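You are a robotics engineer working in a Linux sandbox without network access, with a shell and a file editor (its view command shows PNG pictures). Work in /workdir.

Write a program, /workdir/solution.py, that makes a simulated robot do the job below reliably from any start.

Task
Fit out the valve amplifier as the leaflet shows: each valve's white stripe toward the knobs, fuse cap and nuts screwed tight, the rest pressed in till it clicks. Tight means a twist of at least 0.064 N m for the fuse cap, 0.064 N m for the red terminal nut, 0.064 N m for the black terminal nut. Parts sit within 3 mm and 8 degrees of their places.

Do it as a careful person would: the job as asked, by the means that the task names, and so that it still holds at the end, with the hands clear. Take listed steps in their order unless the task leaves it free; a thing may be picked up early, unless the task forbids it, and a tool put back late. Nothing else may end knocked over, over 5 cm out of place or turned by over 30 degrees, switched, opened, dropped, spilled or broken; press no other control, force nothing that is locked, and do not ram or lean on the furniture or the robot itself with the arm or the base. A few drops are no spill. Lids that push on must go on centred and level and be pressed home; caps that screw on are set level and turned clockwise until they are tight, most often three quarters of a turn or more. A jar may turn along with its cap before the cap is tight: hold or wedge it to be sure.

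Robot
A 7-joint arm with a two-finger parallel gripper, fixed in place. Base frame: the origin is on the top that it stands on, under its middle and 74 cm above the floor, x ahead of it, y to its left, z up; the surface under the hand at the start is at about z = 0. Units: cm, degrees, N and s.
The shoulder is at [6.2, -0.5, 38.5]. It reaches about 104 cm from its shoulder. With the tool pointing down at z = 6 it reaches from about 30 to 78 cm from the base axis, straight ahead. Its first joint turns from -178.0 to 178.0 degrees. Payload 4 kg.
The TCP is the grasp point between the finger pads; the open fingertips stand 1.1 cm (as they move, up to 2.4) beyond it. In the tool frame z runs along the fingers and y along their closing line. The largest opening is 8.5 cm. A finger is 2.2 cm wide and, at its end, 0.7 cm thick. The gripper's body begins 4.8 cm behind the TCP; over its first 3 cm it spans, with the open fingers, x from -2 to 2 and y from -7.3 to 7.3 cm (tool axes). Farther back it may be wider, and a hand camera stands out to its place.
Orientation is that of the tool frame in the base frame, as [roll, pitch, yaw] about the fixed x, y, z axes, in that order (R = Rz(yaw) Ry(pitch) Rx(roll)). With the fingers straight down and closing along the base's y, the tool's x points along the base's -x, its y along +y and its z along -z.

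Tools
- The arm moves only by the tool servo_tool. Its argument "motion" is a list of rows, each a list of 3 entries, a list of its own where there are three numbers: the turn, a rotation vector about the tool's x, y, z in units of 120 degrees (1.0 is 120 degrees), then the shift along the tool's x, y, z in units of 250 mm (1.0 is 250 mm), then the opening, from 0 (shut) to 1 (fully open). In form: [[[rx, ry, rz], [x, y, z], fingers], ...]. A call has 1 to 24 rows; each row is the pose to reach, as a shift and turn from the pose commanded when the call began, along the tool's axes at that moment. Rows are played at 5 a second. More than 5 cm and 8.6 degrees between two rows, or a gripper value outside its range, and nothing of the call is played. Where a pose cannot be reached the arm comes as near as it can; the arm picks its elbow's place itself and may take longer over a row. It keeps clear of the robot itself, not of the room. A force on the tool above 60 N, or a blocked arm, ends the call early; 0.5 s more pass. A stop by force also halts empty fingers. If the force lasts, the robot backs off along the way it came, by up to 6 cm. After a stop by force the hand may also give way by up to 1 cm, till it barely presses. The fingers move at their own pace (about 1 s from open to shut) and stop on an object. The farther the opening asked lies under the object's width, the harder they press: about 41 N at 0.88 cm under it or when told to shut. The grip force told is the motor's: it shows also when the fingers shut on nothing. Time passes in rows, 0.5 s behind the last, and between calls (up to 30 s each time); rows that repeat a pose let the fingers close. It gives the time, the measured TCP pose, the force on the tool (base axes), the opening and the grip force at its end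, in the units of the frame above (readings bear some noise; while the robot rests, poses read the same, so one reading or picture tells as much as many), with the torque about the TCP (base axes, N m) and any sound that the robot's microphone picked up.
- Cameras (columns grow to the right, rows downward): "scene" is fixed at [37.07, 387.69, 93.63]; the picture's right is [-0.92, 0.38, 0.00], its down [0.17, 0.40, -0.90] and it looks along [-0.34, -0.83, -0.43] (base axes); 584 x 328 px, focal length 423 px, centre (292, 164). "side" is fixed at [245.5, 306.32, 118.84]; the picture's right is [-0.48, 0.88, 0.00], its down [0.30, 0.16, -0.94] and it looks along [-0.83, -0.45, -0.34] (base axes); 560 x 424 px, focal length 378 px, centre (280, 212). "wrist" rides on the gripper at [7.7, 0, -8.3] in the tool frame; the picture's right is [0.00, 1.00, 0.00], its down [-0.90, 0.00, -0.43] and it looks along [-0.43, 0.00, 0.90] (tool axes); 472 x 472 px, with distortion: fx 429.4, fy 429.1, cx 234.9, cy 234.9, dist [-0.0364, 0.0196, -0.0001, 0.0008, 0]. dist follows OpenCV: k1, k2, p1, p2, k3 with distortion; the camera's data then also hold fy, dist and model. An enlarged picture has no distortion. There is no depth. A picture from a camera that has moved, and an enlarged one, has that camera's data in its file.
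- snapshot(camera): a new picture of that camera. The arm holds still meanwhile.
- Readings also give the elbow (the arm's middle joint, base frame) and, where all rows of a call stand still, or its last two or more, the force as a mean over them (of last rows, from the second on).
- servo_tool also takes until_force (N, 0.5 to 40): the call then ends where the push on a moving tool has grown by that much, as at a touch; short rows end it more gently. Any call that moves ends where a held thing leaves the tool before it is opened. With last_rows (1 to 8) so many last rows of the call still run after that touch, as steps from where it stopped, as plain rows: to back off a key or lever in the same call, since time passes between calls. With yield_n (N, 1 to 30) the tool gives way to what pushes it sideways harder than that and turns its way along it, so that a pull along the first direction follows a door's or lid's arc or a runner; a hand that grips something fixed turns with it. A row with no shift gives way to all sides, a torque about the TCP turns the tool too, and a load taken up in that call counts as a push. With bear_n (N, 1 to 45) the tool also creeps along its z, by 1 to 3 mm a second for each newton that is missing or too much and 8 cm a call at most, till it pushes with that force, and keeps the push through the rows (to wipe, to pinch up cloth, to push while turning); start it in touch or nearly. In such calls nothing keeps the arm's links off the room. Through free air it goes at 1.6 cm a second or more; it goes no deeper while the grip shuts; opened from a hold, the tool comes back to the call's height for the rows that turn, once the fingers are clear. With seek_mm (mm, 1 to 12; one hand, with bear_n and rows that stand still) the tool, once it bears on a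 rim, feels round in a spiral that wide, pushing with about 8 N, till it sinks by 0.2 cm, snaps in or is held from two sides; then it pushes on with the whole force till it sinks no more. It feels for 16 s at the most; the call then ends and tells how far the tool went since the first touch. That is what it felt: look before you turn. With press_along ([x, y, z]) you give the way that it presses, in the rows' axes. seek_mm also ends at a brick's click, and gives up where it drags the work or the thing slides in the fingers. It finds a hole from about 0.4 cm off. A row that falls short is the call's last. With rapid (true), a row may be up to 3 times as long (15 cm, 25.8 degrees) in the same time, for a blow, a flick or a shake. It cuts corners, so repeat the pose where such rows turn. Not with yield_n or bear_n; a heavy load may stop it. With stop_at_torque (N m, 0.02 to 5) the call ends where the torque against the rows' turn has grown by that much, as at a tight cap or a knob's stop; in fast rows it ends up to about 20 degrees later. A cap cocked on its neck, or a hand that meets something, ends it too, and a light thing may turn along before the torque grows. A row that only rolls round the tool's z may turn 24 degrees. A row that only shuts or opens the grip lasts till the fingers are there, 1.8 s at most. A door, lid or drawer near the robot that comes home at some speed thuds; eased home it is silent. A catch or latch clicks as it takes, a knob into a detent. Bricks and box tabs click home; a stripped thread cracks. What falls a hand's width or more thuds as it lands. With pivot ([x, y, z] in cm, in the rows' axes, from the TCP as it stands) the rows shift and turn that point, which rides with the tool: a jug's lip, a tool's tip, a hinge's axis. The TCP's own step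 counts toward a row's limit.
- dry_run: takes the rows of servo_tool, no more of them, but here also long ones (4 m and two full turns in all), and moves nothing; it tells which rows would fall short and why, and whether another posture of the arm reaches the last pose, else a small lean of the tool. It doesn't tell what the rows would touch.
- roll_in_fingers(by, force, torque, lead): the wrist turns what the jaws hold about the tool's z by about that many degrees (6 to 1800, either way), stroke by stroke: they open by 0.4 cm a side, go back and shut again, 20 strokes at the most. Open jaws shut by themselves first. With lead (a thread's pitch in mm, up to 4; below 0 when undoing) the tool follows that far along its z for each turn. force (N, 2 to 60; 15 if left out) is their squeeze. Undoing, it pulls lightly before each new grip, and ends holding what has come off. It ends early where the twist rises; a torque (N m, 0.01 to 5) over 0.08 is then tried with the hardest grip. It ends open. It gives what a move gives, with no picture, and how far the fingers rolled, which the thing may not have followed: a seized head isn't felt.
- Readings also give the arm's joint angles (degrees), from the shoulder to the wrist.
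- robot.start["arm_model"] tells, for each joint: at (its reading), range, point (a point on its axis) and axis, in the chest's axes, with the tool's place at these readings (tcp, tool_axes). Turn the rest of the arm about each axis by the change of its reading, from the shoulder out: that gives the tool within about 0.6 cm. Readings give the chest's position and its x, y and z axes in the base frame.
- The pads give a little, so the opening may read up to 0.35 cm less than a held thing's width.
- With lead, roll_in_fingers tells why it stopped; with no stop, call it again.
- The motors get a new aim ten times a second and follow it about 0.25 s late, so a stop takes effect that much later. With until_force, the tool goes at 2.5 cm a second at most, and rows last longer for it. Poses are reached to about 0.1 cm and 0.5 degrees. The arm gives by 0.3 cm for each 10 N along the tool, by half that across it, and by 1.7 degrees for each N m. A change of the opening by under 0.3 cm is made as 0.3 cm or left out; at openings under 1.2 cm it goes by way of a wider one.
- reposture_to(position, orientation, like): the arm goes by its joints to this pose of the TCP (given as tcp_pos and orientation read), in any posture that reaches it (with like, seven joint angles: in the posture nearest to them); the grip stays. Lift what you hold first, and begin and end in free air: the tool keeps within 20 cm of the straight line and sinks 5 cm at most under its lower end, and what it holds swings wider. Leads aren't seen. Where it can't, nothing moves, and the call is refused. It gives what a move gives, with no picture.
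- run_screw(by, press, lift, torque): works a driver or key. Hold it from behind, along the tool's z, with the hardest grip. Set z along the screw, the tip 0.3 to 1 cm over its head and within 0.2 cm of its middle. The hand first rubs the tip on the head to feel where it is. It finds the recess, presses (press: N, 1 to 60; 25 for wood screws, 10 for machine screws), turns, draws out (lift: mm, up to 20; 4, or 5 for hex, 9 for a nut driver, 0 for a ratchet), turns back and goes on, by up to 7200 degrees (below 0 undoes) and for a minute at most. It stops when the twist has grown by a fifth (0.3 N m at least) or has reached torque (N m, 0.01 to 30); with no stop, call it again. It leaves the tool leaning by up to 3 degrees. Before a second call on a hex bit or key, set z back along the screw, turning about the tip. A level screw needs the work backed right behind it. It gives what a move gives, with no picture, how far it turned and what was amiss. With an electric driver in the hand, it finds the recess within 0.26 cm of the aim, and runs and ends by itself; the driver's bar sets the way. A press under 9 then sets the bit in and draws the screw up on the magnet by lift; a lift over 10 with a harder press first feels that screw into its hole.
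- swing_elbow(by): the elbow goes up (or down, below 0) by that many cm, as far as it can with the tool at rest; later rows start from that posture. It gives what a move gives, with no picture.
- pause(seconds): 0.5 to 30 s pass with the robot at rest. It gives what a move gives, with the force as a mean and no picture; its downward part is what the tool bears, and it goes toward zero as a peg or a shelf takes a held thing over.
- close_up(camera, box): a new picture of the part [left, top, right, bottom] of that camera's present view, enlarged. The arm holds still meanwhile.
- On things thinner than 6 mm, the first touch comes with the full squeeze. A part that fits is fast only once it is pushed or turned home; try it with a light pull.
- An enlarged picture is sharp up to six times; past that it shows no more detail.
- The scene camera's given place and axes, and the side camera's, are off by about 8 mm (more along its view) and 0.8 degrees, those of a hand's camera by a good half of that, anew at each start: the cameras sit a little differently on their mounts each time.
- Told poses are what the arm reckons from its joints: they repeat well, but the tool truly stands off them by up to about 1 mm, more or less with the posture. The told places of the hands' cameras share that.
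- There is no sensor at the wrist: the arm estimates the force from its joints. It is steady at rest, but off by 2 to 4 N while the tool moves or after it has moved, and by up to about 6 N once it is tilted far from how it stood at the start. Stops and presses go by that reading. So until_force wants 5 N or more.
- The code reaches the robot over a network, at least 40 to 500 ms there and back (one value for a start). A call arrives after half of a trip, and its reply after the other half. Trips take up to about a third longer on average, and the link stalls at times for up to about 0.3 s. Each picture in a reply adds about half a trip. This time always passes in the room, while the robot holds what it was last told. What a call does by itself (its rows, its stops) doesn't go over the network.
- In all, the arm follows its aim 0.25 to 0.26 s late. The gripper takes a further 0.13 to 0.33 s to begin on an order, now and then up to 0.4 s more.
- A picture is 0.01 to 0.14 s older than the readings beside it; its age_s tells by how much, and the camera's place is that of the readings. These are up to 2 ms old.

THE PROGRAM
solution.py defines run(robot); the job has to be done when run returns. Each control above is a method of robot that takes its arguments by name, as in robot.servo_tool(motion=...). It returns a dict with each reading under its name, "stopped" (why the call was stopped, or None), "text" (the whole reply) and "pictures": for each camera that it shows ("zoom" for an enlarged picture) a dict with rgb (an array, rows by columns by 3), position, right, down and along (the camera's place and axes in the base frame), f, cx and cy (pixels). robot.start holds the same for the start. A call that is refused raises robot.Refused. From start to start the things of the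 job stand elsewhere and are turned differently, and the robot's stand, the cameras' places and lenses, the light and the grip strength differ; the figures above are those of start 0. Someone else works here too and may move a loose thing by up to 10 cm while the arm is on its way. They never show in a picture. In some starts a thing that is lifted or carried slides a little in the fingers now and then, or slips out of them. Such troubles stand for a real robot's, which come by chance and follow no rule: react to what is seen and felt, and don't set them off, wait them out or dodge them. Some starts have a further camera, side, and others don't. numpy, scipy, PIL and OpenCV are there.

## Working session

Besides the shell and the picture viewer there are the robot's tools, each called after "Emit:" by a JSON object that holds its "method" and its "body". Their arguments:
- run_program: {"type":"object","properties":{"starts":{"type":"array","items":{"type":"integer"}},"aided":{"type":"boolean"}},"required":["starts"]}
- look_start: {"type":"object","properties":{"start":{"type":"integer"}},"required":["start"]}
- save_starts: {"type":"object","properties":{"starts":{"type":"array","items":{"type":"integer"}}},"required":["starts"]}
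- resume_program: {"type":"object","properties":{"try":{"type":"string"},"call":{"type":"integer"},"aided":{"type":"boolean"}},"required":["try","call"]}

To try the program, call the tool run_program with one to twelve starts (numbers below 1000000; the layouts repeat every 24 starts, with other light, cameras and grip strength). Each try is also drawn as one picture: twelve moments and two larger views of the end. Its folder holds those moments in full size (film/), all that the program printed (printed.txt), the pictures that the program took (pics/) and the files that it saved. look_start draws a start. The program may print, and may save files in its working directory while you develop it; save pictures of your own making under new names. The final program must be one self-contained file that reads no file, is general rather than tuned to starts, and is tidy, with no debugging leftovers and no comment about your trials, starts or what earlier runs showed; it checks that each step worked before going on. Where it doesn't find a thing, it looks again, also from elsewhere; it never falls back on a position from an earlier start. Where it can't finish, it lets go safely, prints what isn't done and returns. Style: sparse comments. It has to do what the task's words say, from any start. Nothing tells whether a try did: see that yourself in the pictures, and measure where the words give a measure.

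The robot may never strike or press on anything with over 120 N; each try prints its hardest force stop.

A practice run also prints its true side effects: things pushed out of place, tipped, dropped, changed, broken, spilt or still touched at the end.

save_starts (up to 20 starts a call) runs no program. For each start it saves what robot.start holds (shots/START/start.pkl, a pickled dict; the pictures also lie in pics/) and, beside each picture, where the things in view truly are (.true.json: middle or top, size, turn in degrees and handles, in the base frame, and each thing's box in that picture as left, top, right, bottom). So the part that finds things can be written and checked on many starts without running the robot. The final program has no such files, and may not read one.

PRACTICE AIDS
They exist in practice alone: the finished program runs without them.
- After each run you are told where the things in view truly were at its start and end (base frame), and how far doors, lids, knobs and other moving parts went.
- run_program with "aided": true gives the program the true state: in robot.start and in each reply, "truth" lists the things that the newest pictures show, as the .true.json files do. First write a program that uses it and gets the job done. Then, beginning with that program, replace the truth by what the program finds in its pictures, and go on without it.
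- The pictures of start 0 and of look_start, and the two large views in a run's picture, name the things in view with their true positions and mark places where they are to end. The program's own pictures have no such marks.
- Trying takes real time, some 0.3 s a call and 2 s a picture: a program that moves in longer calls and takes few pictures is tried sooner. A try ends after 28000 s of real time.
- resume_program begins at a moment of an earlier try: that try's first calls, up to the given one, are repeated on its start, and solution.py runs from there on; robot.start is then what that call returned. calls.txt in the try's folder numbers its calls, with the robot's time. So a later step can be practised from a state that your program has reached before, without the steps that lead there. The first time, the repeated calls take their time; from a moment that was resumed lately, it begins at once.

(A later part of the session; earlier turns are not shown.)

```bash
cd /workdir && cat src/30_view.py src/40_arm.py
```

```text
# ---------------------------------------------------------------- pictures

class View:
    """One undistorted picture of the wrist camera, with the arm's readings at that moment."""

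    def __init__(self, picture, drive):
        self.rgb, self.f, self.middle = picture["rgb"], picture["f"], np.array([picture["cx"], picture["cy"]])
        self.told, self.q, self.opening = drive.told, drive.q, drive.opening
        self.tool, self.pose = drive.tool, drive.tool @ drive.camera

    @property
    def eye(self):
        return self.pose[:3, 3]

    def blurred(self, sigma):
        return cv2.GaussianBlur(np.float32(self.rgb), (0, 0), sigma)

    @cached_property
    def soft(self):
        return np.sqrt(self.blurred(.7) + 8)

    def project(self, P, pose=None):
        L = apply(inv(self.pose if pose is None else pose), P)
        return L[..., :2] / np.maximum(L[..., 2:], .1) * self.f + self.middle

    def rays(self, uv):
        flat = (uv - self.middle) / self.f
        return np.concatenate([flat, np.ones_like(flat[..., :1])], -1) @ self.pose[:3, :3].T

    def onto(self, uv, z):
        d = self.rays(uv)
        return self.eye + d * ((z - self.eye[2]) / np.minimum(d[..., 2], -1e-3))[..., None]

    def holds(self, uv, margin=3):
        return ((uv > margin) & (uv < np.array(self.rgb.shape[1::-1]) - 1 - margin)).all(-1)

    def scale(self, P):
        return self.f / norm(P - self.eye)

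    def sample(self, image, uv):
        flat = uv.reshape(-1, 2).astype(np.float32)
        rows = np.resize(flat, (len(flat) // 512 + 1, 512, 2))
        got = cv2.remap(image, rows, None, cv2.INTER_LINEAR, borderMode=cv2.BORDER_REPLICATE)
        return got.reshape(-1, *image.shape[2:])[:len(flat)].reshape(uv.shape[:-1] + image.shape[2:])

    def hand(self):
        return Body(finger_solids(self.opening), self.tool)

    def shades(self):
        r, g, b = np.moveaxis(np.log(self.blurred(.8) + 6), -1, 0)
        return np.stack([g, r - g, g - b], -1)

    def weigh(self, wood):
        """Rates each pixel from -1 to 1 for each of the colours. On the bench, the wood nearby tells how much light falls there."""
        h, w = self.depth.shape
        height = self.eye[2] + self.depth * unit(self.rays(lattice(np.arange(w), np.arange(h))[..., :2]))[..., 2]
        on_deck, aloft = np.abs(height - DECK) < .15, (height > DECK - .15) & (height < 12)
        shades = self.shades() - wood
        plain = np.float32((norm(shades[..., 1:] / [.07, .1]) < 1) & ~aloft)
        small = cv2.resize(np.dstack([plain * shades[..., 0], plain + 1e-4]), None, fx=.125, fy=.125, interpolation=cv2.INTER_AREA)
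        small = cv2.GaussianBlur(small, (0, 0), 3 * self.f / self.eye[2] / 8)
        shades[..., 0] -= cv2.resize(small[..., 0] / small[..., 1], (w, h)) * ~aloft
        far = np.stack([np.min([(((shades - mean) / spread) ** 2).sum(-1) for mean, spread in np.float32(lights)], 0)
                        for lights in SHADES.values()], -1)
        rival = np.minimum(np.where(on_deck, far[..., -2], far[..., -1]), 12)[..., None]
        self.evidence = np.clip(np.dstack([rival - far[..., :-1], 12 - far[..., -1]]) / 8, -1, 1).astype(np.float16)
        # Before a wall, the leaflet or the robot, a colourless pixel proves nothing.
        before = ((self.depth < 999) & ~on_deck)[..., None] & COLOURLESS
        self.evidence[before] = np.minimum(self.evidence[before], 0)

    def silhouette(self, P, grow=0):
        mask = np.zeros(self.rgb.shape[:2], np.uint8)
        P = P[apply(inv(self.pose), P)[:, 2] > 1]
        if len(P) > 2:
            corners = cv2.convexHull(np.int32(self.project(P).round()))
            cv2.fillConvexPoly(mask, corners, 1)
            if grow:
                cv2.polylines(mask, [corners], True, 1, 2 * int(grow) + 1)
        return mask > 0

    def shut_out(self, bodies):
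        """Notes how far the hand and the bodies are behind each pixel."""
        h, w = self.rgb.shape[:2]
        rays = unit(self.rays(lattice(np.arange(1.5, w, 4), np.arange(1.5, h, 4))[..., :2]))
        coarse = np.full(rays.shape[:2], 999.)
        for body in bodies:
            back = inv(body.pose)
            for s in body.solids:
                if isinstance(s, Block):
                    coarse = np.minimum(coarse, s.hit(apply(back, self.eye), rays @ back[:3, :3].T))
        self.depth = cv2.resize(np.float32(coarse), (w, h), interpolation=cv2.INTER_NEAREST)
        for body in bodies:
            for s in body.solids:
                if isinstance(s, Round):
                    mask = self.silhouette(apply(body.pose, s.hull(1.5)), 1)
                    self.depth[mask] = np.minimum(self.depth[mask], norm(apply(body.pose, s.centre) - self.eye) - 1)
        for s in finger_solids(self.opening) + WRIST[:1]:
            self.depth[self.silhouette(apply(self.tool, s.hull(2)), self.f / 80)] = 0

    def read(self, P):
        """The row and column of each point, and whether it shows there."""
        uv = self.project(P)
        inside = self.holds(uv, 1)
        column, row = np.moveaxis(np.int32(uv * inside[..., None] + .5), -1, 0)
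        return row, column, inside & (self.depth[row, column] > norm(P - self.eye) - .4)

    def steps_across(self, uv, normal, reach):
        """Offsets and heights of the three sharpest colour steps along each normal."""
        t = np.arange(-np.ceil(reach) - 2, np.ceil(reach) + 2.1, .5)
        aside = normal[:, ::-1] * [-1, 1]
        line = uv[:, None] + t[:, None] * normal[:, None]
        colour = sum(self.sample(self.soft, line + k * aside[:, None]) for k in (-2, -1, 0, 1, 2)) / 5
        change = colour[:, 4:] - colour[:, :-4]
        g = norm(2 * change - change.mean(-1, keepdims=True))
        a, b, c = g[:, :-2], g[:, 1:-1], g[:, 2:]
        height = np.where((b > a) & (b >= c) & (b > .25), b, 0)
        place = t[3:-3] + .25 * (a - c) / np.minimum(a - 2 * b + c, -1e-6)
        best = np.argsort(-height, axis=1)[:, :3]
        return np.take_along_axis(place, best, 1), np.take_along_axis(height, best, 1)


def outline(view, solids, pose, others, step):
    """The visible edge points of the solids, in their own frame, with their places and normals in the picture."""
    eye = apply(inv(pose), view.eye)
    P, D = map(np.vstack, zip(*[s.edges(eye, step) for s in solids]))
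    W = apply(pose, P)
    uv = view.project(W)
    seen = view.holds(uv)
    if seen.any():
        seen[seen] = ~hidden(W[seen], view.eye, [Body(solids, pose), view.hand(), *others])
    along = unit(view.project(apply(pose, P + .01 * D)) - uv)
    return P[seen], uv[seen], along[seen, ::-1] * [1, -1]


def fit_edges(solids, pose, views, pivot, loose, reach, others=(), step=.2):
    """Moves pose till the solids' edges lie on edges in the views.

    loose tells how far it may shift along and turn about the axes of the frame pivot.
    Gives the pose and the share of the visible edge that was met.
    """
    x, loose = np.zeros(6), np.asarray(loose, float)
    own = inv(pivot) @ pose
    share = 0.
    for width in np.geomspace(reach, .06, 4):
        now, found = pivot @ twist(x) @ own, []
        for view in views:
            P, uv, normal = outline(view, solids, now, others, step)
            if len(P):
                px = view.scale(now[:3, 3])
                found.append((view, P, uv, normal, px, *view.steps_across(uv, normal, max(2, 1.5 * width * px))))
        if sum(len(f[1]) for f in found) < 8:
            return pose, 0.
        for tight in (1, .8, .65, .5):
            poses = pivot @ np.array([twist(x + d) for d in np.vstack([np.zeros(6), np.eye(6) * 1e-3])]) @ own
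            H, g, met = np.diag(1 / loose ** 2), -x / loose ** 2, []
            for view, P, uv, normal, px, place, height in found:
                moved = ((view.project(apply(poses, P)) - uv) * normal).sum(-1) / px
                miss = place / px - moved[0][:, None]
                sigma = max(width * tight, .6 / px)
                w = np.minimum(height, 2.5) * np.exp(-.5 * (miss / sigma) ** 2)
                w /= w.sum(1, keepdims=True) + .3
                J = (moved[1:] - moved[0]) * 1e3
                H += (J * w.sum(1)) @ J.T / (4 * sigma ** 2)
                g += J @ (w * miss).sum(1) / (4 * sigma ** 2)
                met.append(((np.abs(miss) < max(.05, 1 / px)) & (height > .4)).any(1))
            x = x + np.linalg.solve(H, g)
            share = np.hstack(met).mean()
    return pivot @ twist(x) @ own, share


# ---------------------------------------------------------------- the arm

def raised(T, height):
    return frame(np.multiply.outer(height, EZ)) @ T


def between(A, B, steps):
    """Poses in even steps from A (left out) to B, along a straight line."""
    D = inv(A) @ B
    way = np.r_[D[:3, 3], rotvec(D[:3, :3])]
    return [A @ twist(way * k / steps) for k in range(1, steps + 1)]


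def agility(J):
    """Falls below 1 near a singular posture, where rows can send the elbow anywhere."""
    return np.sqrt(np.abs(np.linalg.eigvalsh(np.swapaxes(J, 1, 2) @ J)[:, 0])) / .075


class Arm:
    def __init__(self, start):
        model = start["arm_model"]
        chest = frame(start["chest position"], np.array(start["chest axes"]).T)
        self.zero, (self.low, self.high) = np.array(model["at"]), np.array(model["range"]).T
        self.points, self.axes = apply(chest, model["point"]), unit(model["axis"] @ chest[:3, :3].T)
        self.tool = chest @ frame(model["tcp"], Rotation.from_matrix(np.array(model["tool_axes"]).T).as_matrix())
        self.shoulder = np.array([*self.points[0, :2], self.points[1, 2]])
        self.lengths = norm(np.diff([*self.points[1::2], self.tool[:3, 3]], axis=0))

    def forward(self, q):
        """The tool's pose, and a point and the direction of each joint's axis."""
        R, t, points, axes = np.tile(np.eye(3), (len(q), 1, 1)), 0, [], []
        for point, axis, change in zip(self.points, self.axes, (q - self.zero).T):
            points.append(R @ point + t)
            axes.append(R @ axis)
            R = R @ rot(axis, change)
            t = points[-1] - R @ point
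        return frame(t, R) @ self.tool, np.stack(points, 1), np.stack(axes, 1)

    def corrected(self, told, q, offsets):
        """Where the tool truly is, if the joints stand off their readings by offsets."""
        return self.forward(q + offsets)[0] @ inv(self.forward(q)[0]) @ told

    def jacobian(self, q):
        now, points, axes = self.forward(q)
        return now, np.concatenate([np.cross(axes, now[:, None, :3, 3] - points) / 30, axes], 2)

    def follow(self, q, T):
        """The postures that reach T from q with the least change, and whether they are fit for rows."""
        for last in (False, False, False, True):
            now, J = self.jacobian(q)
            D = T[..., :3, :3] @ np.swapaxes(now[:, :3, :3], 1, 2)
            miss = np.hstack([(T[..., :3, 3] - now[:, :3, 3]) / 30, (D - np.swapaxes(D, 1, 2))[:, [2, 0, 1], [1, 2, 0]] / 2])
            if last:
                return q, (norm(miss) < .005) & (self.slack(q) > 0) & (agility(J) > 1)
            q = q + np.degrees(J @ np.linalg.solve(np.swapaxes(J, 1, 2) @ J + 5e-4 * np.eye(6), miss[..., None]))[..., 0]

    def slack(self, q):
        return (np.minimum(q - self.low, self.high - q) - [8, 4, 8, 2, 8, 4, 8]).min(-1)

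    def postures(self, T):
        """Postures for the tool poses T, with the index of the pose that each one reaches."""
        upper, fore, hand = self.lengths
        k, swivel = (a.ravel() for a in np.meshgrid(np.arange(len(T)), np.radians(np.arange(-60, 61, 15))))
        wrist = T[k, :3, 3] - hand * T[k, :3, 2] - self.shoulder
        c = np.clip((upper ** 2 + norm(wrist) ** 2 - fore ** 2) / (2 * upper * norm(wrist)), -1, 1)[:, None]
        out = unit(wrist)
        up = unit(EZ - out * out[:, 2:])
        a = c * out + np.sqrt(1 - c * c) * (np.cos(swivel)[:, None] * up + np.sin(swivel)[:, None] * np.cross(up, out))
        q1, q2 = heading(a), angle(a, EZ)
        M = rot(EZ, q1) @ rot(EY, q2)
        b = np.einsum("nji,nj->ni", M, wrist - upper * a)
        q3, q4 = -heading(b), angle(b, EZ)
        N = np.swapaxes(M @ rot(EZ, -q3) @ rot(EY, q4), 1, 2) @ T[k, :3, :3] @ np.diag([-1, -1, 1])
        q = np.stack([q1, q2, q3, q4, -heading(N[:, :, 2]), angle(N[:, :, 2], EZ), -heading(N[:, 2] * [-1, 1, 1])], 1)
        q = np.vstack([q, q * [1, -1, 1, 1, 1, 1, 1] + [180, 0, 180, 0, 0, 0, 0]])
        q = wrap(np.vstack([q, q * [1, 1, 1, 1, 1, -1, 1] + [0, 0, 0, 0, 180, 0, 180]]))
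        keep = (self.slack(q) > -2) & np.tile(np.abs(c[:, 0]) < 1, 4)
        k = np.tile(k, 4)[keep]
        q, good = self.follow(q[keep], T[k])
        return k[good], q[good]

    def strain(self, q):
        """Grows with an elbow that is low or behind the mast, with joints near their limits, and with a straight wrist."""
        _, points, _ = self.forward(q)
        out = unit(points[:, 5] - self.shoulder)
        elbow = points[:, 3] - self.shoulder
        swivel = angle(elbow - out * (elbow * out).sum(1)[:, None], EZ - out * out[:, 2:])
        behind = (q[:, 0] > 105) | (q[:, 1] < -10)
        straight = 2 * pinch(np.abs(q[:, 5]), 25) + 12 * pinch(agility(self.jacobian(q)[1]), 2.2)
        return (swivel / 45) ** 2 + 3 * behind + pinch(self.slack(q), 12) + straight

    def balls(self, q):
        """Balls that hold the links."""
        _, points, axes = self.forward(q)
        elbow, wrist = points[:, 3], points[:, 5]
        middles = [elbow + t * (end - elbow) for end, ts in ((wrist, (.2, .4, .6, .8)), (self.shoulder, (.2, .38, .56))) for t in ts]
        middles += [points[:, j] + side * 3.2 * axes[:, j] for j in (3, 5) for side in (-1, 1)]
        return np.stack(middles, 1), np.array([6.] * 7 + [7.] * 2 + [6.] * 2)


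class Driver:
    """Moves the robot about the world without touching it."""

    def __init__(self, robot, world):
        self.robot, self.world, self.arm = robot, world, Arm(robot.start)
        self.mount, self.offsets, self.dice, self.whim = np.zeros(6), np.zeros(7), np.random.default_rng(0), 0
        self.note(robot.start)
        self.asked, self.held, self.heard = self.opening, None, ""
        picture = robot.start["pictures"]["wrist"]
        axes = Rotation.from_matrix(np.array([picture["right"], picture["down"], picture["along"]]).T).as_matrix()
        self.camera = self.told_camera = inv(self.told) @ frame(picture["position"], axes)
        self.first = View(picture, self)

    def note(self, reply):
        self.told = frame(reply["tcp_pos"], Rotation.from_euler("xyz", reply["orientation"], degrees=True).as_matrix())
        self.q, self.opening = np.array(reply["joint angles"], float), reply["opening"]
        self.tool, self.force = self.arm.corrected(self.told, self.q[None], self.offsets)[0], np.array(reply["contact_force"])

    def adjust(self, mount, offsets, views):
        self.mount, self.offsets, self.camera = mount, offsets, self.told_camera @ twist(mount)
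        for moment in (self, *views):
            moment.tool = self.arm.corrected(moment.told, moment.q[None], offsets)[0]
        for view in views:
            view.pose = view.tool @ self.camera

    def call(self, control, **arguments):
        try:
            return getattr(self.robot, control)(**arguments)
        except self.robot.Refused as refusal:
            raise Blocked(str(refusal)) from None

    def check(self, reply, feeling=False):
        before = self.tool
        self.note(reply)
        sounds = str(reply.get("heard") or "")
        self.heard += sounds
        if "pop" in sounds and (pressed := [p for p in self.world.parts if p.fast and not p.kind.thread and p.kind is not FUSE]):
            near = apply(np.array([before, *between(before, self.tool, 8)]), self.load()[0])
            min(pressed, key=lambda p: p.distance(near, 40).min()).fast = False
        if self.held and (self.opening < self.asked + .25 < self.held.width or "left the tool" in str(reply["stopped"])):
            lost, self.held = self.held, None
            if lost.seat:
                self.world.parts.append(lost)
            else:
                self.world.tumble(lost.kind)
                self.world.fallen = lost.kind, self.tool[:3, 3] * [1, 1, 0]
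            raise Trouble(f"the {lost.kind.name} slipped out")
        if "pop" in sounds:
            raise Trouble("a part came loose")
        if reply["stopped"] and not feeling and not any(word in reply["stopped"] for word in ("asked", "left the tool")):
            raise Trouble(reply["stopped"])
        return bool(reply["stopped"])

    def motion(self, poses, opening):
        return [[(rotvec(D[:3, :3]) / 120).tolist(), (D[:3, 3] / 25).tolist(), float(np.clip(opening / OPEN, 0, 1))]
                for D in inv(self.tool) @ np.array(poses)]

    def allows(self, poses, opening):
        return "every row is in reach" in self.call("dry_run", motion=self.motion(poses, opening))["text"]

    def rows(self, poses, **options):
        """Plays poses as steps from the measured pose. Tells whether a stop that was asked for ended the call."""
        return self.check(self.call("servo_tool", motion=self.motion(poses, self.asked), **options), "seek_mm" in options)

    def line(self, T, step=3.5, **options):
        D = inv(self.tool) @ T
        count = int(max(norm(D[:3, 3]) / step, norm(rotvec(D[:3, :3])) / 7)) + 1
        return self.rows(between(self.tool, T, min(count, 23)) + [T], **options)

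    def settle(self, T):
        for _ in range(3):
            self.line(T)
            D = inv(self.tool) @ T
            if norm(D[:3, 3]) < .05 and norm(rotvec(D[:3, :3])) < .3:
                return

    def grip(self, opening):
        self.asked = opening
        self.rows([self.tool] * 2)

    def gape(self, opening):
        """Sets the empty fingers: higher up if they could touch something here, and not at all if that is no help."""
        shapes = [hand_balls(width) for width in spaced(self.opening, opening, 1).round(1)]

        def roomy(height):
            return all(self.world.room(apply(raised(self.tool, height), P), margins) > .4 for P, margins in shapes)

        if opening != self.asked:
            self.rise(self.lowest() + next(filter(roomy, range(0, 19, 3)), 0) - .5)
            if roomy(0):
                self.grip(opening)

    def lowest(self):
        return apply(self.tool, self.load()[0])[:, 2].min()

    def load(self):
        """Points on the hand and on what it holds, and the room that they need."""
        P, margins = hand_balls(round(self.opening, 1))
        held = apply(self.held.grasp, self.held.kind.hull) if self.held else P[:0]
        return np.vstack([P, held]), np.r_[margins, np.full(len(held), .3)]

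    def arm_room(self, q):
        """The spare room round the links, up to 4 cm, in each of the postures."""
        middles, radii = self.arm.balls(q)
        return self.world.room(middles, radii + 2) + 2

    def room(self, q):
        """The spare room round the hand and what it holds, or half of that round the links, in each of the postures."""
        P, margins = self.load()
        return np.minimum(self.arm_room(q) / 2, self.world.room(apply(self.arm.forward(q)[0], P), margins))

    def rise(self, clear):
        """Goes straight up, as far as the arm can, till all that is on the hand is above the height clear."""
        q, height = self.q[None], 0
        for step in np.arange(1, clear - self.lowest() + 1):
            q, good = self.arm.follow(q, raised(self.tool, step))
            if step > 2 and not (good[0] and self.arm_room(q)[0] > -.5):
                break
            height = step
        if height:
            self.line(raised(self.tool, height))

    def routes(self, goal, free, rounds):
        """Ways to goal as lists of postures: straight, then over the top, then along two trees grown at random."""
        yield [self.q, goal]
        ends = np.array([self.q, goal])
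        for height in (5, 10, 18):
            high, good = self.arm.follow(ends, raised(self.arm.forward(ends)[0], height / 2))
            high, good = self.arm.follow(high, raised(self.arm.forward(ends)[0], height))
            yield from ([self.q, *high[k], goal] for k in ([0], [1], [0, 1]) if good[k].all())
        trees = [[self.q]], [[goal]]
        for n in range(rounds):
            near, far = trees[n % 2], trees[1 - n % 2]
            if n < 300 or n % 4 < 2:
                path = near[self.dice.integers(len(near))]
                step = path[-1] + self.dice.normal(0, self.dice.uniform(4, 25), 7) + unit(far[0][0] - path[-1]) * 15
            else:
                lure = self.dice.uniform(self.arm.low, self.arm.high)
                path = min(near, key=lambda p: norm(p[-1] - lure))
                step = path[-1] + unit(lure - path[-1]) * 40
            if self.arm.slack(step) > 0 and free(path[-1], step):
                near.append(path + [step])
                other = min(far, key=lambda p: norm(p[-1] - step))
                if free(step, other[-1]):
                    yield (near[-1] + other[::-1])[::1 - n % 2 * 2]

    def route(self, goal, rounds=300):
        ends = np.array([self.q, goal])
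        tight, heights = self.room(ends) - .3, self.arm.forward(ends)[0][:, 2, 3]
        floor, ceiling = min(20, *heights) - 1.5, max(55, *heights) + 12
        if tight[1] < -.8:
            return None

        def free(a, b):
            q = spaced(a, b, 2.)
            need, z = np.minimum(1.5, (tight + .03 * norm(q[:, None] - ends)).min(1)), self.arm.forward(q)[0][:, 2, 3]
            return floor < z.min() and z.max() < ceiling and all(
                (self.room(q[k::4]) > need[k::4]).all() for k in range(min(4, len(q))))

        for path in self.routes(goal, free, rounds):
            if all(map(free, path, path[1:])):
                for k in range(len(path) - 2, 0, -1):
                    if len(path) > 4 and free(path[k - 1], path[k + 1]):
                        del path[k]
                return path[1:]

    def swing(self, goal):
        """Goes straight in joint space, in pieces that bend little. A short piece that is refused is played as rows."""
        stops, refusals = [goal], 0
        for _ in range(80):
            T = self.arm.forward(np.linspace(self.q, stops[-1], 15))[0]
            P, far = T[:, :3, 3], np.abs(stops[-1] - self.q).max()
            even = norm(P - np.linspace(P[0], P[-1], 15)).max() < 12 and P[:, 2].min() > min(P[0, 2], P[-1, 2]) - 3
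            if far < .5 or even and self.reposture(T[-1], stops[-1]):
                stops.pop()
            elif far > 15:
                stops.append((self.q + stops[-1]) / 2)
            elif (refusals := refusals + 1) < 5 and self.allows(T[1:], self.asked):
                self.rows(T[1:])
                stops.pop()
            else:
                break
            if not stops:
                return
        raise Blocked("the robot is in its own way")

    def glide(self, goal):
        """Goes the way of a swing, but gently, in rows. The elbow strays meanwhile, so short swings bring it back."""
        path = spaced(self.q, goal, .5)
        T = self.arm.forward(path)[0]
        D = inv(T[:-1]) @ T[1:]
        pace = np.maximum(np.maximum(norm(D[:, :3, 3]) / 2, norm(rotvec(D[:, :3, :3])) / 6), .5 / 7).cumsum()
        path = np.vstack([path[np.searchsorted(pace, np.arange(1, pace.max(initial=0)))], goal])
        while len(path):
            q, poses = self.q[None], []
            for stop, T in zip(path, self.arm.forward(path[:24])[0]):
                q, good = self.arm.follow(q, T)
                middles, radii = self.arm.balls(q)
                if not good[0] or np.abs(q - stop).max() > 6 or (self.world.walls.distance(middles, 20) - radii).min() < 1 + len(poses) / 2:
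                    break
                poses.append(T)
            if poses:
                self.rows(self.tool @ inv(self.arm.forward(self.q[None])[0]) @ poses)
            done = max(len(poses), min(3, len(path)))
            self.swing(path[done - 1])
            path = path[done:]

    def reposture(self, T, q):
        try:
            reply = self.call("reposture_to", position=T[:3, 3].tolist(), orientation=euler(T[:3, :3]), like=q.tolist())
        except Blocked:
            return False
        return not self.check(reply)

    def travel(self, goals):
        """Goes to the first of the postures that can be reached and gives its index."""
        for rounds, (k, goal) in [*product([300], enumerate(goals[:6])), *product([1500], enumerate(goals[:2]))]:
            with suppress(Blocked):
                if stops := self.route(goal, rounds):
                    for stop in stops:
                        (self.glide if self.held else self.swing)(stop)
                    return k
        raise Blocked("no free way there")

    def effort(self, q):
        return self.arm.strain(q) + np.abs(q - self.q) @ [1, 1, 1, 1, .5, .7, .4] / 150

    def picture(self, point=None, span=None):
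        """A picture of the whole view, or enlarged to span cm round point."""
        size = np.array(self.first.rgb.shape[1::-1])
        half, middle = size / 2, size / 2
        if point is not None:
            pose = self.tool @ self.camera
            half = np.clip(span / 2 * self.first.f / norm(point - pose[:3, 3]), size / 10, half)
            middle = np.clip(self.first.project(point, pose), half, size - half)
        reply = self.call("close_up", camera="wrist", box=[*(middle - half).tolist(), *(middle + half).tolist()])
        return View(reply["pictures"]["zoom"], self)

    def aim(self, point, distance, ways, costs=0., rolled=False):
        """Puts the camera at that distance from point, in one of the ways (unit vectors), and gives the way taken."""
        if not self.held:
            self.gape(OPEN)
        right = unit(np.cross(ways, [1, .01, .01]))
        axes = np.stack([right, np.cross(right, ways), -ways], -1)
        eyes = frame(point + distance * ways, axes)[:, None] @ turn(EZ, np.arange(0, 360, 30))
        tools = eyes.reshape(-1, 4, 4) @ inv(self.camera)
        P, margins = self.load()
        roomy = np.nonzero(self.world.room(apply(tools, P[::9]), margins[::9]) > 1)[0]
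        k, q = self.arm.postures(tools[roomy])
        k = roomy[k]
        cost = self.effort(q) + 3 * rolled * (angle(tools[k, :3, 1], self.tool[:3, 1]) < 70)
        k //= 12
        patch = np.vstack([point, point + circle(2, 0, 4)])
        others = [b for b in self.world.bodies() if not isinstance(b, Part) or b.distance(point[None])[0] > .3]
        blind = np.array([hidden(patch, point + distance * way, others) @ [20, 4, 4, 4, 4] for way in ways])
        order = np.argsort(cost + (costs + blind)[k])
        batches = (batch[self.room(q[batch]) > 1] for batch in np.array_split(order, len(order) // 24 + 1) if len(batch))
        for free in islice(filter(len, batches), 3):
            with suppress(Blocked):
                return ways[k[free[self.travel(q[free])]]]
        raise Trouble("no place to look from")
```

```bash
cd /workdir && cat src/50_world.py src/60_find.py
```

```text
# ---------------------------------------------------------------- the bench

CELL = .4


class Clutter:
    """Low things on the bench that are no parts, as a map of cells."""
    HEIGHT = 1.7

    def __init__(self, cells):
        self.cells, self.taken = cells, np.zeros(cells.shape[:2], bool)
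        self.origin, self.axes = cells[0, 0], np.array([cells[1, 0], cells[0, 1]]) - cells[0, 0]
        self.mark(self.taken, self.taken)

    def mark(self, where, taken):
        self.taken = cv2.morphologyEx(np.uint8(np.where(where, taken, self.taken)), cv2.MORPH_OPEN, np.ones((2, 2))) > 0
        self.gap = np.minimum(distance_transform_edt(~self.taken) - distance_transform_edt(self.taken), 40) * CELL - CELL / 2

    def distance(self, P):
        at = (P - self.origin) @ self.axes.T / CELL ** 2
        aside = map_coordinates(self.gap, np.moveaxis(at, -1, 0), order=1, mode="nearest")
        above = P[..., 2] - self.HEIGHT
        return np.minimum(np.maximum(aside, above), 0) + np.hypot(np.maximum(aside, 0), np.maximum(above, 0))


class World:
    """What is known to stand on the bench. Till the amplifier is found, all of it counts as tall.

    tumbled holds the kinds of part that may lie any way up, fallen the kind and place of one not yet found again.
    vain lists where a grip has failed, and bare tells the cells on which no other things lay at first.
    """

    def __init__(self):
        self.amp = self.leaflet = self.holder = self.clutter = self.wood = self.cells = self.bench = self.open_bench = None
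        self.walls, self.parts, self.explored = Body([Block((14, -100, 0), (100, 100, 24))]), [], False
        self.tumbled, self.fallen, self.vain, self.bare = set(), None, [], True

    def furnish(self, amp):
        self.amp, self.leaflet = Body(CHASSIS, amp), Body(LEAFLET, amp @ frame((0, 27.35, 0)))
        self.fence(42, 37)

    def fence(self, right, back):
        """The walls, and the end of the bench where other work lies."""
        amp = self.amp.pose
        self.walls = Body([Block((right, -150, 0), (right + 20, 150, 200)), Block((-150, back, 0), (150, back + 20, 200)),
                           Block((-150, -50, 0), (-62, back, 28))], amp)
        self.cells = apply(amp, lattice(np.arange(-58, 50, CELL), np.arange(-40, 45, CELL))) * [1, 1, 0]
        self.bench = self.fixed(self.cells + .3 * EZ) > .3
        self.open_bench = self.bench & (overhang(self.cells) < 1)
        self.clutter = Clutter(self.cells)

    def bodies(self, loose=True):
        fixed = [b for b in (STAND, self.walls, self.amp, self.leaflet, self.holder) if b]
        return fixed + [p for p in self.parts if loose or p.seat]

    def distance(self, P, reach, skip=None, floor=True):
        d = np.minimum(P[..., 2] - (0 if self.explored else 11) if floor else np.full(P.shape[:-1], np.inf), reach)
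        low, high = np.array([(P[..., k].min(initial=999), P[..., k].max(initial=-999)) for k in range(3)]).T
        for body in self.bodies():
            middle = apply(body.pose, body.centre)
            if body is not skip and norm(np.clip(middle, low, high) - middle) < norm(body.extent) + reach:
                d = np.minimum(d, body.distance(P, reach))
        return d

    def fixed(self, P):
        return np.min([b.distance(P) for b in self.bodies(loose=False) if b is not self.holder], 0)

    def levels(self, P):
        """The height of the top that a thing would rest on at each of the places."""
        z = np.zeros(P.shape[:-1])
        for body in filter(None, (self.holder, self.amp, *(p for p in self.parts if p.seat))):
            for s in body.solids:
                if s.extent[0] > 1.7 and s.colour != "glass":
                    top = body.pose[2, 3] + s.centre[2] + s.extent[2]
                    z = np.maximum(z, top * (Body([s], body.pose).distance(P * [1, 1, 0] + EZ * (top - .3), .1) < 0))
        return z

    def loose_kinds(self):
        return Counter(kind for kind, _ in STEPS) - Counter(p.kind for p in self.parts if p.seat)

    def tumble(self, kind):
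        self.tumbled |= {kind, LOOKALIKES.get(kind, kind)}

    def room(self, P, margins, skip=None):
        return (self.distance(P, np.max(margins) + 2, skip) - margins).min(-1)

    def at(self, x, y, z=0.):
        return apply(self.amp.pose, (x, y, z))


def slanted(slant, headings):
    """Unit vectors that lean from straight up toward the headings."""
    return np.atleast_2d(rot(EZ, headings) @ rot(EY, slant) @ EZ)


def from_above(slant=15):
    ways = np.vstack([EZ, slanted(slant, np.arange(0, 360, 60)), slanted(2 * slant, np.arange(0, 360, 45))])
    return ways, angle(ways, EZ) / 12


def spot_amplifier(view):
    """The likeliest poses of the amplifier, by the pattern of light and dark on its top."""
    P = lattice(np.arange(-19, 19.1, .5), np.arange(-12, 12.1, .5), DECK - .1)
    pattern = np.full(P.shape[:2], .4, np.float32)
    for solid, shade in zip(CHASSIS, [.65] + [.3] * 2 + [.85] * 5 + [.45] * 2 + [.15]):
        pattern[solid.distance(P + .15 * EZ * (solid is not CHASSIS[0])) < 0] = shade
    pattern = cv2.GaussianBlur(pattern, (0, 0), 1)
    P = lattice(np.arange(-50, 50, .5), np.arange(-50, 50, .5), 6.5)
    blue, middle, found = view.blurred(2)[..., 2], view.onto(view.middle, 0), []
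    for yaw in range(0, 360, 3):
        T = frame(middle, rot(EZ, yaw))
        uv = view.project(apply(T, P))
        flat = np.where(view.holds(uv), view.sample(blue, uv), np.median(blue))
        match = cv2.matchTemplate(flat + np.float32(np.indices(flat.shape).sum(0) % 2 * 6), pattern, cv2.TM_CCOEFF_NORMED)
        _, best, _, (x, y) = cv2.minMaxLoc(match)
        found.append((best, T @ frame(P[y + 24, x + 38] * [1, 1, 0])))
    return [T for _, T in sorted(found, key=lambda f: -f[0])[:4]]


def socket_marks(view, amp, reach):
    """The middles of the free sockets, in the amplifier's frame and as their holes show in the picture."""
    marks = []
    for holes in HOLES.reshape(-1, 4, 3):
        P = apply(amp, holes)
        uv, px = view.project(P), view.scale(P[0])
        if view.holds(uv, (reach + .5) * px).all() and not hidden(P, view.eye, [view.hand()]).any():
            grey = np.log(np.float32(view.rgb).mean(-1) + 10)
            dark = cv2.GaussianBlur(grey, (0, 0), .4 * px) - cv2.GaussianBlur(grey, (0, 0), .13 * px)
            shift = np.zeros(2)
            for span in (reach * px, .1 * px):
                shifts = shift + lattice(*[np.linspace(-span, span, 31)] * 2)[..., :2].reshape(-1, 2)
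                depth = view.sample(dark, uv + shifts[:, None])
                best = (depth.mean(1) + depth.min(1)).argmax() if span > .1 * px else depth.mean(1).argmax()
                shift = shifts[best]
            if depth[best].min() > .08:
                marks.append((holes.mean(0), view.project(P.mean(0)) + shift))
    return marks


def find_amplifier(drive):
    """Its pose, and the view that shows it."""
    for x, y in ((33, 3), (45, 22), (40, -15), (55, 0), (22, 32)):
        drive.aim(np.array([x, y, 6.]), 55, *from_above())
        view = drive.picture()
        for pose in spot_amplifier(view):
            pose, share = fit_edges(CHASSIS, pose, [view], pose, [2, 2, .01, .01, .01, 4], 1.2, step=.4)
            if share > .4 and len(socket_marks(view, pose, .4)) >= 2:
                return pose, view
    raise Trouble("the amplifier isn't in sight")


def fit_mount(drive, views, reach):
    """Fits the camera's mount, the joints' zeros and the amplifier's pose to the sockets. Tells how many views show any."""
    amp = drive.world.amp
    shots = [(view, *map(np.array, zip(*marks))) for view in views if (marks := socket_marks(view, amp.pose, reach))]
    if not shots:
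        return 0
    told, q = np.array([view.told for view, _, _ in shots]), np.array([view.q for view, _, _ in shots])

    def posed(x):
        return amp.pose @ twist([*x[13:16], 0, 0, x[16]])

    def misses(x):
        out = [x[:6] / [.4, .4, .7, .5, .5, .5], x[6:13] / .07, x[13:] / 2, [posed(x)[2, 3] / .04]]
        for (view, P, uv), eye in zip(shots, drive.arm.corrected(told, q, x[6:13]) @ drive.told_camera @ twist(x[:6])):
            W = apply(posed(x), P)
            miss = (view.project(W, eye) - uv) / view.scale(W[0])
            out += [(miss - miss.mean(0)).ravel() / .015, miss.mean(0) / .025]
        return np.hstack(out)

    x = least_squares(misses, np.r_[drive.mount, drive.offsets, np.zeros(4)], loss="soft_l1", f_scale=2).x
    amp.pose = posed(x)
    drive.adjust(x[:6], x[6:13], views)
    return len(shots)


def calibrate(drive, views):
    for x, distance, slant, way in ((0, 30, 0, 0), (-3, 28, 30, 200), (0, 22, 20, 70), (6, 20, 8, 180),
                                    (-3, 18, 5, 0), (-5, 21, 25, 250), (-7, 19, 25, 180)):
        fit_mount(drive, views, 1.5 if len(views) < 4 else .6)
        ways = slanted(slant, way + heading(drive.world.amp.pose[:3, 0]) + np.array([0, 30, -30, 60, -60]))
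        with suppress(Trouble):
            drive.aim(drive.world.at(x, -.4, 7), distance, ways, np.arange(5) * .2, rolled=True)
            views.append(drive.picture())
    if fit_mount(drive, views, .6) < 4:
        raise Trouble("the sockets aren't in sight")


def pictures_of(drive, places, ways, costs):
    """Pictures of places, each given by its x and y in the amplifier's frame and the distance to look from."""
    views = []
    for *place, distance in places:
        with suppress(Trouble):
            drive.aim(drive.world.at(*place + drive.dice.uniform(-4, 4, 2) * drive.world.explored, 2), distance, ways, costs)
            views.append(drive.picture())
    return views


def survey(drive):
    """Pictures of the whole bench: from above, and aslant, which shows upright parts best. No two rounds are alike."""
    views = pictures_of(drive, [(4, 12, 40), (28, 22, 38), (32, 4, 34), (31, -17, 34), (12, -9, 34), (-8, -18, 36), (-27, -23, 38),
                                (-46, -16, 38), (-27, -2, 36), (-49, 4, 36), (-45, 23, 38), (-26, 23, 38), (-12, 13, 30)], *from_above())
    ways = slanted(45, np.arange(0, 360, 30))
    costs = angle(ways, -drive.world.amp.pose[:3, 1]) / 60
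    return views + pictures_of(drive, [(-34, 12, 42), (-38, 0, 38), (-28, -16, 40), (30, 18, 40), (28, -6, 38)], ways, costs)
# ---------------------------------------------------------------- finding the parts

def wood_shade(views, world):
    P = apply(world.amp.pose, lattice(np.arange(-50, 40.), np.arange(-30, 34.)).reshape(-1, 3))
    seen = []
    for view in views:
        view.shut_out(world.bodies())
        row, column, shows = view.read(P)
        seen.append(view.shades()[row[shows], column[shows]])
    return np.median(np.vstack(seen), 0)


def rating(views, P):
    """The evidence for each colour at the points, as a mean over the views that show them, and how many do."""
    total, count = np.zeros(P.shape[:-1] + (len(COLOURS),)), np.zeros(P.shape[:-1])
    for view in views:
        row, column, shows = view.read(P)
        total[shows] += view.evidence[row[shows], column[shows]]
        count += shows
    return total / np.maximum(count, 1)[..., None], count


def likeness(skin, poses, views):
    """How well the colours of a skin show at each of the poses, from -1 to 1."""
    total, weight = np.zeros(len(poses)), np.full(len(poses), skin.weights.sum() / 30)
    middles = apply(poses, skin.middle)
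    for view in views:
        near = view.holds(view.project(middles), -2 * view.scale(middles)[:, None])
        if near.any():
            W = apply(poses[near], skin.points)
            N, back = skin.normals @ np.swapaxes(poses[near, :3, :3], 1, 2), unit(view.eye - W)
            facing = (N * back).sum(-1)
            row, column, shows = view.read(W)
            w = skin.weights * np.maximum(facing - .3, 0) * shows
            if skin.shiny:
                w *= np.where(2 * facing * N[..., 2] < back[..., 2], .03, 1)
            total[near] += (w * view.evidence[row, column, skin.paint]).sum(1)
            weight[near] += w.sum(1)
    return total / weight


def climb(skin, pose, views, step, swing):
    """Shifts and turns pose on the bench till the skin shows best; swing is degrees for each cm of step."""
    moves = np.array([twist([x, y, 0, 0, 0, 0]) for x in (0, -1, 1) for y in (0, -1, 1)])
    while step > .1:
        pivot = frame(apply(pose, skin.middle))
        spins = turn(EZ, step * swing * np.array([0, -1, 1] if swing else [0]))
        tries = (pivot @ frame(step * moves[:, None, :3, 3]) @ spins @ inv(pivot) @ pose).reshape(-1, 4, 4)
        scores = likeness(skin, tries, views)
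        best = scores.argmax()
        if scores[best] < scores[0] + .003:
            step /= 2
        pose = tries[best]
    return pose, scores[best]


def candidates(kind, tilt, cells, views, world):
    """Likely poses of a part that stands (tilt 0 or 180) or lies (90) on one of the cells."""
    rest = kind.rest(tilt)
    colours = [kind.solids[0].colour] if tilt == 90 else kind.colours
    keys = [EZ * apply(rest, kind.solids[0].centre if tilt == 90 else EZ * kind.height * (.15 if tilt else .85))[2]]
    keys += list(circle(.8 * kind.radius, kind.height, 3)) if kind is SHIELD and tilt != 90 else []
    cells = cells[::2, ::2] if kind.radius > 1.4 else cells
    cells = cells[np.max([rating(views, cells + key)[0][..., [COLOURS.index(c) for c in colours]] for key in keys], (0, -1)) > .1]
    spins = np.arange(0, 360, 20) if tilt == 90 else np.arange(0, 1 if kind.round else 90, 15)
    poses = (frame(cells)[:, None] @ turn(EZ, spins) @ rest).reshape(-1, 4, 4)
    if len(poses):
        core = apply(poses, np.outer([.2, .5, .8], EZ * kind.height))
        poses = poses[world.fixed(core).min(1) > min(.3 * kind.radius, .12 * kind.height)]
    scores = np.hstack([likeness(kind.skin, some, views) for some in np.array_split(poses, len(poses) // 1500 + 1)])
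    found = []
    while len(found) < 6 and len(poses) and scores.max() > -.1:
        pose = poses[scores.argmax()]
        found.append(Part(kind, *climb(kind.skin, pose, views, .5, 12 * (len(spins) > 1))))
        scores[norm(apply(poses, kind.solids[0].centre) - apply(pose, kind.solids[0].centre)) < 1.6 * kind.radius] = -1
    return [p for p in found if world.fixed(apply(p.pose, kind.hull)).min() > -.8]


def explain(views, body, colours=True):
    """The pixels that a body covers are no longer evidence for those colours."""
    for view in views:
        for s in body.solids:
            mask = view.silhouette(apply(body.pose, s.hull(.8)), .12 * view.scale(body.pose[:3, 3]))
            view.evidence[mask] = np.where(colours, -.01, view.evidence[mask])


def detect(views, floor, seen, world, known):
    """The parts on the points of floor that are seen. The one that explains the most goes first and hides its pixels from the rest."""
    def judge(part):
        part.score = likeness(part.kind.skin, part.pose[None], views)[0] + .2 * (part in known) + .2 * part.checked

    def places(kind):
        usual = () if kind is FUSE else (0, 90) if kind.round and kind.height > 4 else (0,)
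        where = seen & (world.bench if kind in world.tumbled else world.open_bench)
        bench, bare = (np.where((where & free)[..., None], world.cells, -1000) for free in (True, world.bare))
        if kind not in world.tumbled:
            return product(usual, [bench])
        tops = np.where(seen[..., None] & (floor[..., 2:] > 0), floor, -1000)
        tilts = (90,) if kind is FUSE else (0, 90) if kind.keyed else (0, 90, 180) if kind.round else (0,)
        return [(tilt, cells) for tilt in tilts for cells in (bench if tilt in usual else bare, tops)]

    def lacking(part):
        return sum(p.kind is part.kind for p in world.parts + parts) < sum(kind is part.kind for kind, _ in STEPS)

    parts, found = [], []
    for tall in (True, False):
        found += [part for kind in world.loose_kinds() if (kind.height > 4) == tall
                  for tilt, cells in places(kind) for part in candidates(kind, tilt, cells, views, world)]
        found += [p for p in known if (p.kind.height > 4) == tall]
        for p in found:
            judge(p)
        while likely := [p for p in found if p.score > .3 and (lacking(p) or not tall)]:
            best = max(likely, key=lambda p: p.score * p.kind.skin.area ** .25 * (1 if lacking(p) else .6))
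            parts.append(best)
            explain(views, best)
            found = [p for p in found if p is not best and best.distance(apply(p.pose, p.kind.hull)).min() > -.5]
            for p in found:
                if norm(p.middle - best.middle) < 20:
                    judge(p)
    return parts


def find_fixtures(world, views):
    """Places the walls, the leaflet and the valve holder, which stand round the amplifier."""
    amp = world.amp.pose
    ends = []
    for strip in (lattice(np.arange(-15, 30.), np.arange(30, 70, .25))[..., [1, 0, 2]],
                  lattice(np.arange(-50, -25.), np.arange(25, 65, .25))):
        rates, count = rating(views, apply(amp, strip))
        wooden = np.where(count > 0, rates[..., -1], -.2).mean(1)
        ends.append(strip[np.cumsum(wooden).argmax(), 0])
    world.fence(ends[0][0] + .4, ends[1][1] + .4)
    pose = world.leaflet.pose
    tries = [fit_edges(LEAFLET[:1], pose @ frame((x, y, 0)), views, pose, [1.5, 1.5, .01, .01, .01, 3], .8, step=.7)
             for x in (0, -2, 2) for y in (0, -1.5)]
    world.leaflet.pose = max(tries, key=lambda t: t[1])[0]


def expect_fuse(world):
    """The fuse is too thin to be found upright from afar, so its pit in the holder is always worth a close look."""
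    if world.holder and not any(p.kind is FUSE and (p.seat or not p.lying) for p in world.parts):
        world.parts.append(Part(FUSE, world.holder.pose @ frame(FUSE_PIT), 1))


def find_holder(world, views):
    """Finds the holder by its pits, which are dark spots in wood."""
    dark, count = np.zeros((2, *world.open_bench.shape))
    for view in views:
        grey, px = view.shades()[..., 0], view.f / view.eye[2]
        row, column, shows = view.read(world.cells + 1.6 * EZ)
        dark += shows * (cv2.GaussianBlur(grey, (0, 0), 1.5 * px) - cv2.GaussianBlur(grey, (0, 0), .4 * px))[row, column]
        count += shows
    wooden = cv2.blur(np.float32(rating(views, world.cells + 1.6 * EZ)[0][..., -1] > 0), (11, 11))
    dark = np.sqrt(np.maximum(dark, 0) / np.maximum(count, 1)) * world.open_bench * (wooden > .5)
    best = 0, None
    for yaw in range(-60, 61, 3):
        shifts = np.int32((PITS @ rot(EZ, yaw).T / CELL).round())
        score = sum(np.roll(dark, (-y, -x), (0, 1)) for x, y, _ in shifts)
        if score.max() > best[0]:
            best = score.max(), frame(world.cells.reshape(-1, 3)[score.argmax()], world.amp.pose[:3, :3] @ rot(EZ, yaw))
    if best[0] > 1.2:
        pose, share = fit_edges(HOLDER, best[1], views, best[1], [.6, .6, .003, .01, .01, 3], .6, world.parts, .4)
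        if share > .25:
            world.holder = Body(HOLDER, pose)
            expect_fuse(world)


def rate(world, views):
    for view in views:
        view.shut_out([body for body in world.bodies(loose=False) if body is not world.holder])
        view.weigh(world.wood)
    explain(views, Body(CHASSIS[1:3] + CHASSIS[10:], world.amp.pose))
    explain(views, Body(CHASSIS[3:10], world.amp.pose), COLOURLESS)
    if world.holder:
        explain(views, Body(HOLDER[1:], world.holder.pose))


def rescan(world, views, middle, radius):
    """Brings the loose parts and the clutter round middle up to date."""
    rate(world, views)
    known = [p for p in world.parts if not p.seat and (p.kind is not FUSE or p.lying) and norm((p.middle - middle)[:2]) < radius
             and rating(views, p.middle[None] + EZ * p.kind.radius)[1][0]]
    world.parts = [p for p in world.parts if p not in known]
    for part in world.parts:
        explain(views, part)
    floor = world.cells + world.levels(world.cells)[..., None] * EZ
    seen = (rating(views, floor + EZ)[1] > 0) & (norm(world.cells - middle * [1, 1, 0]) < radius + 5)
    found = detect(views, floor, seen, world, known)
    world.parts += [f for f in found if all(p.distance(f.middle[None])[0] > .3 for p in world.parts)]
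    world.clutter.mark(seen & world.open_bench, rating(views, world.cells + .8 * EZ)[0][..., -1] < -.3)
```

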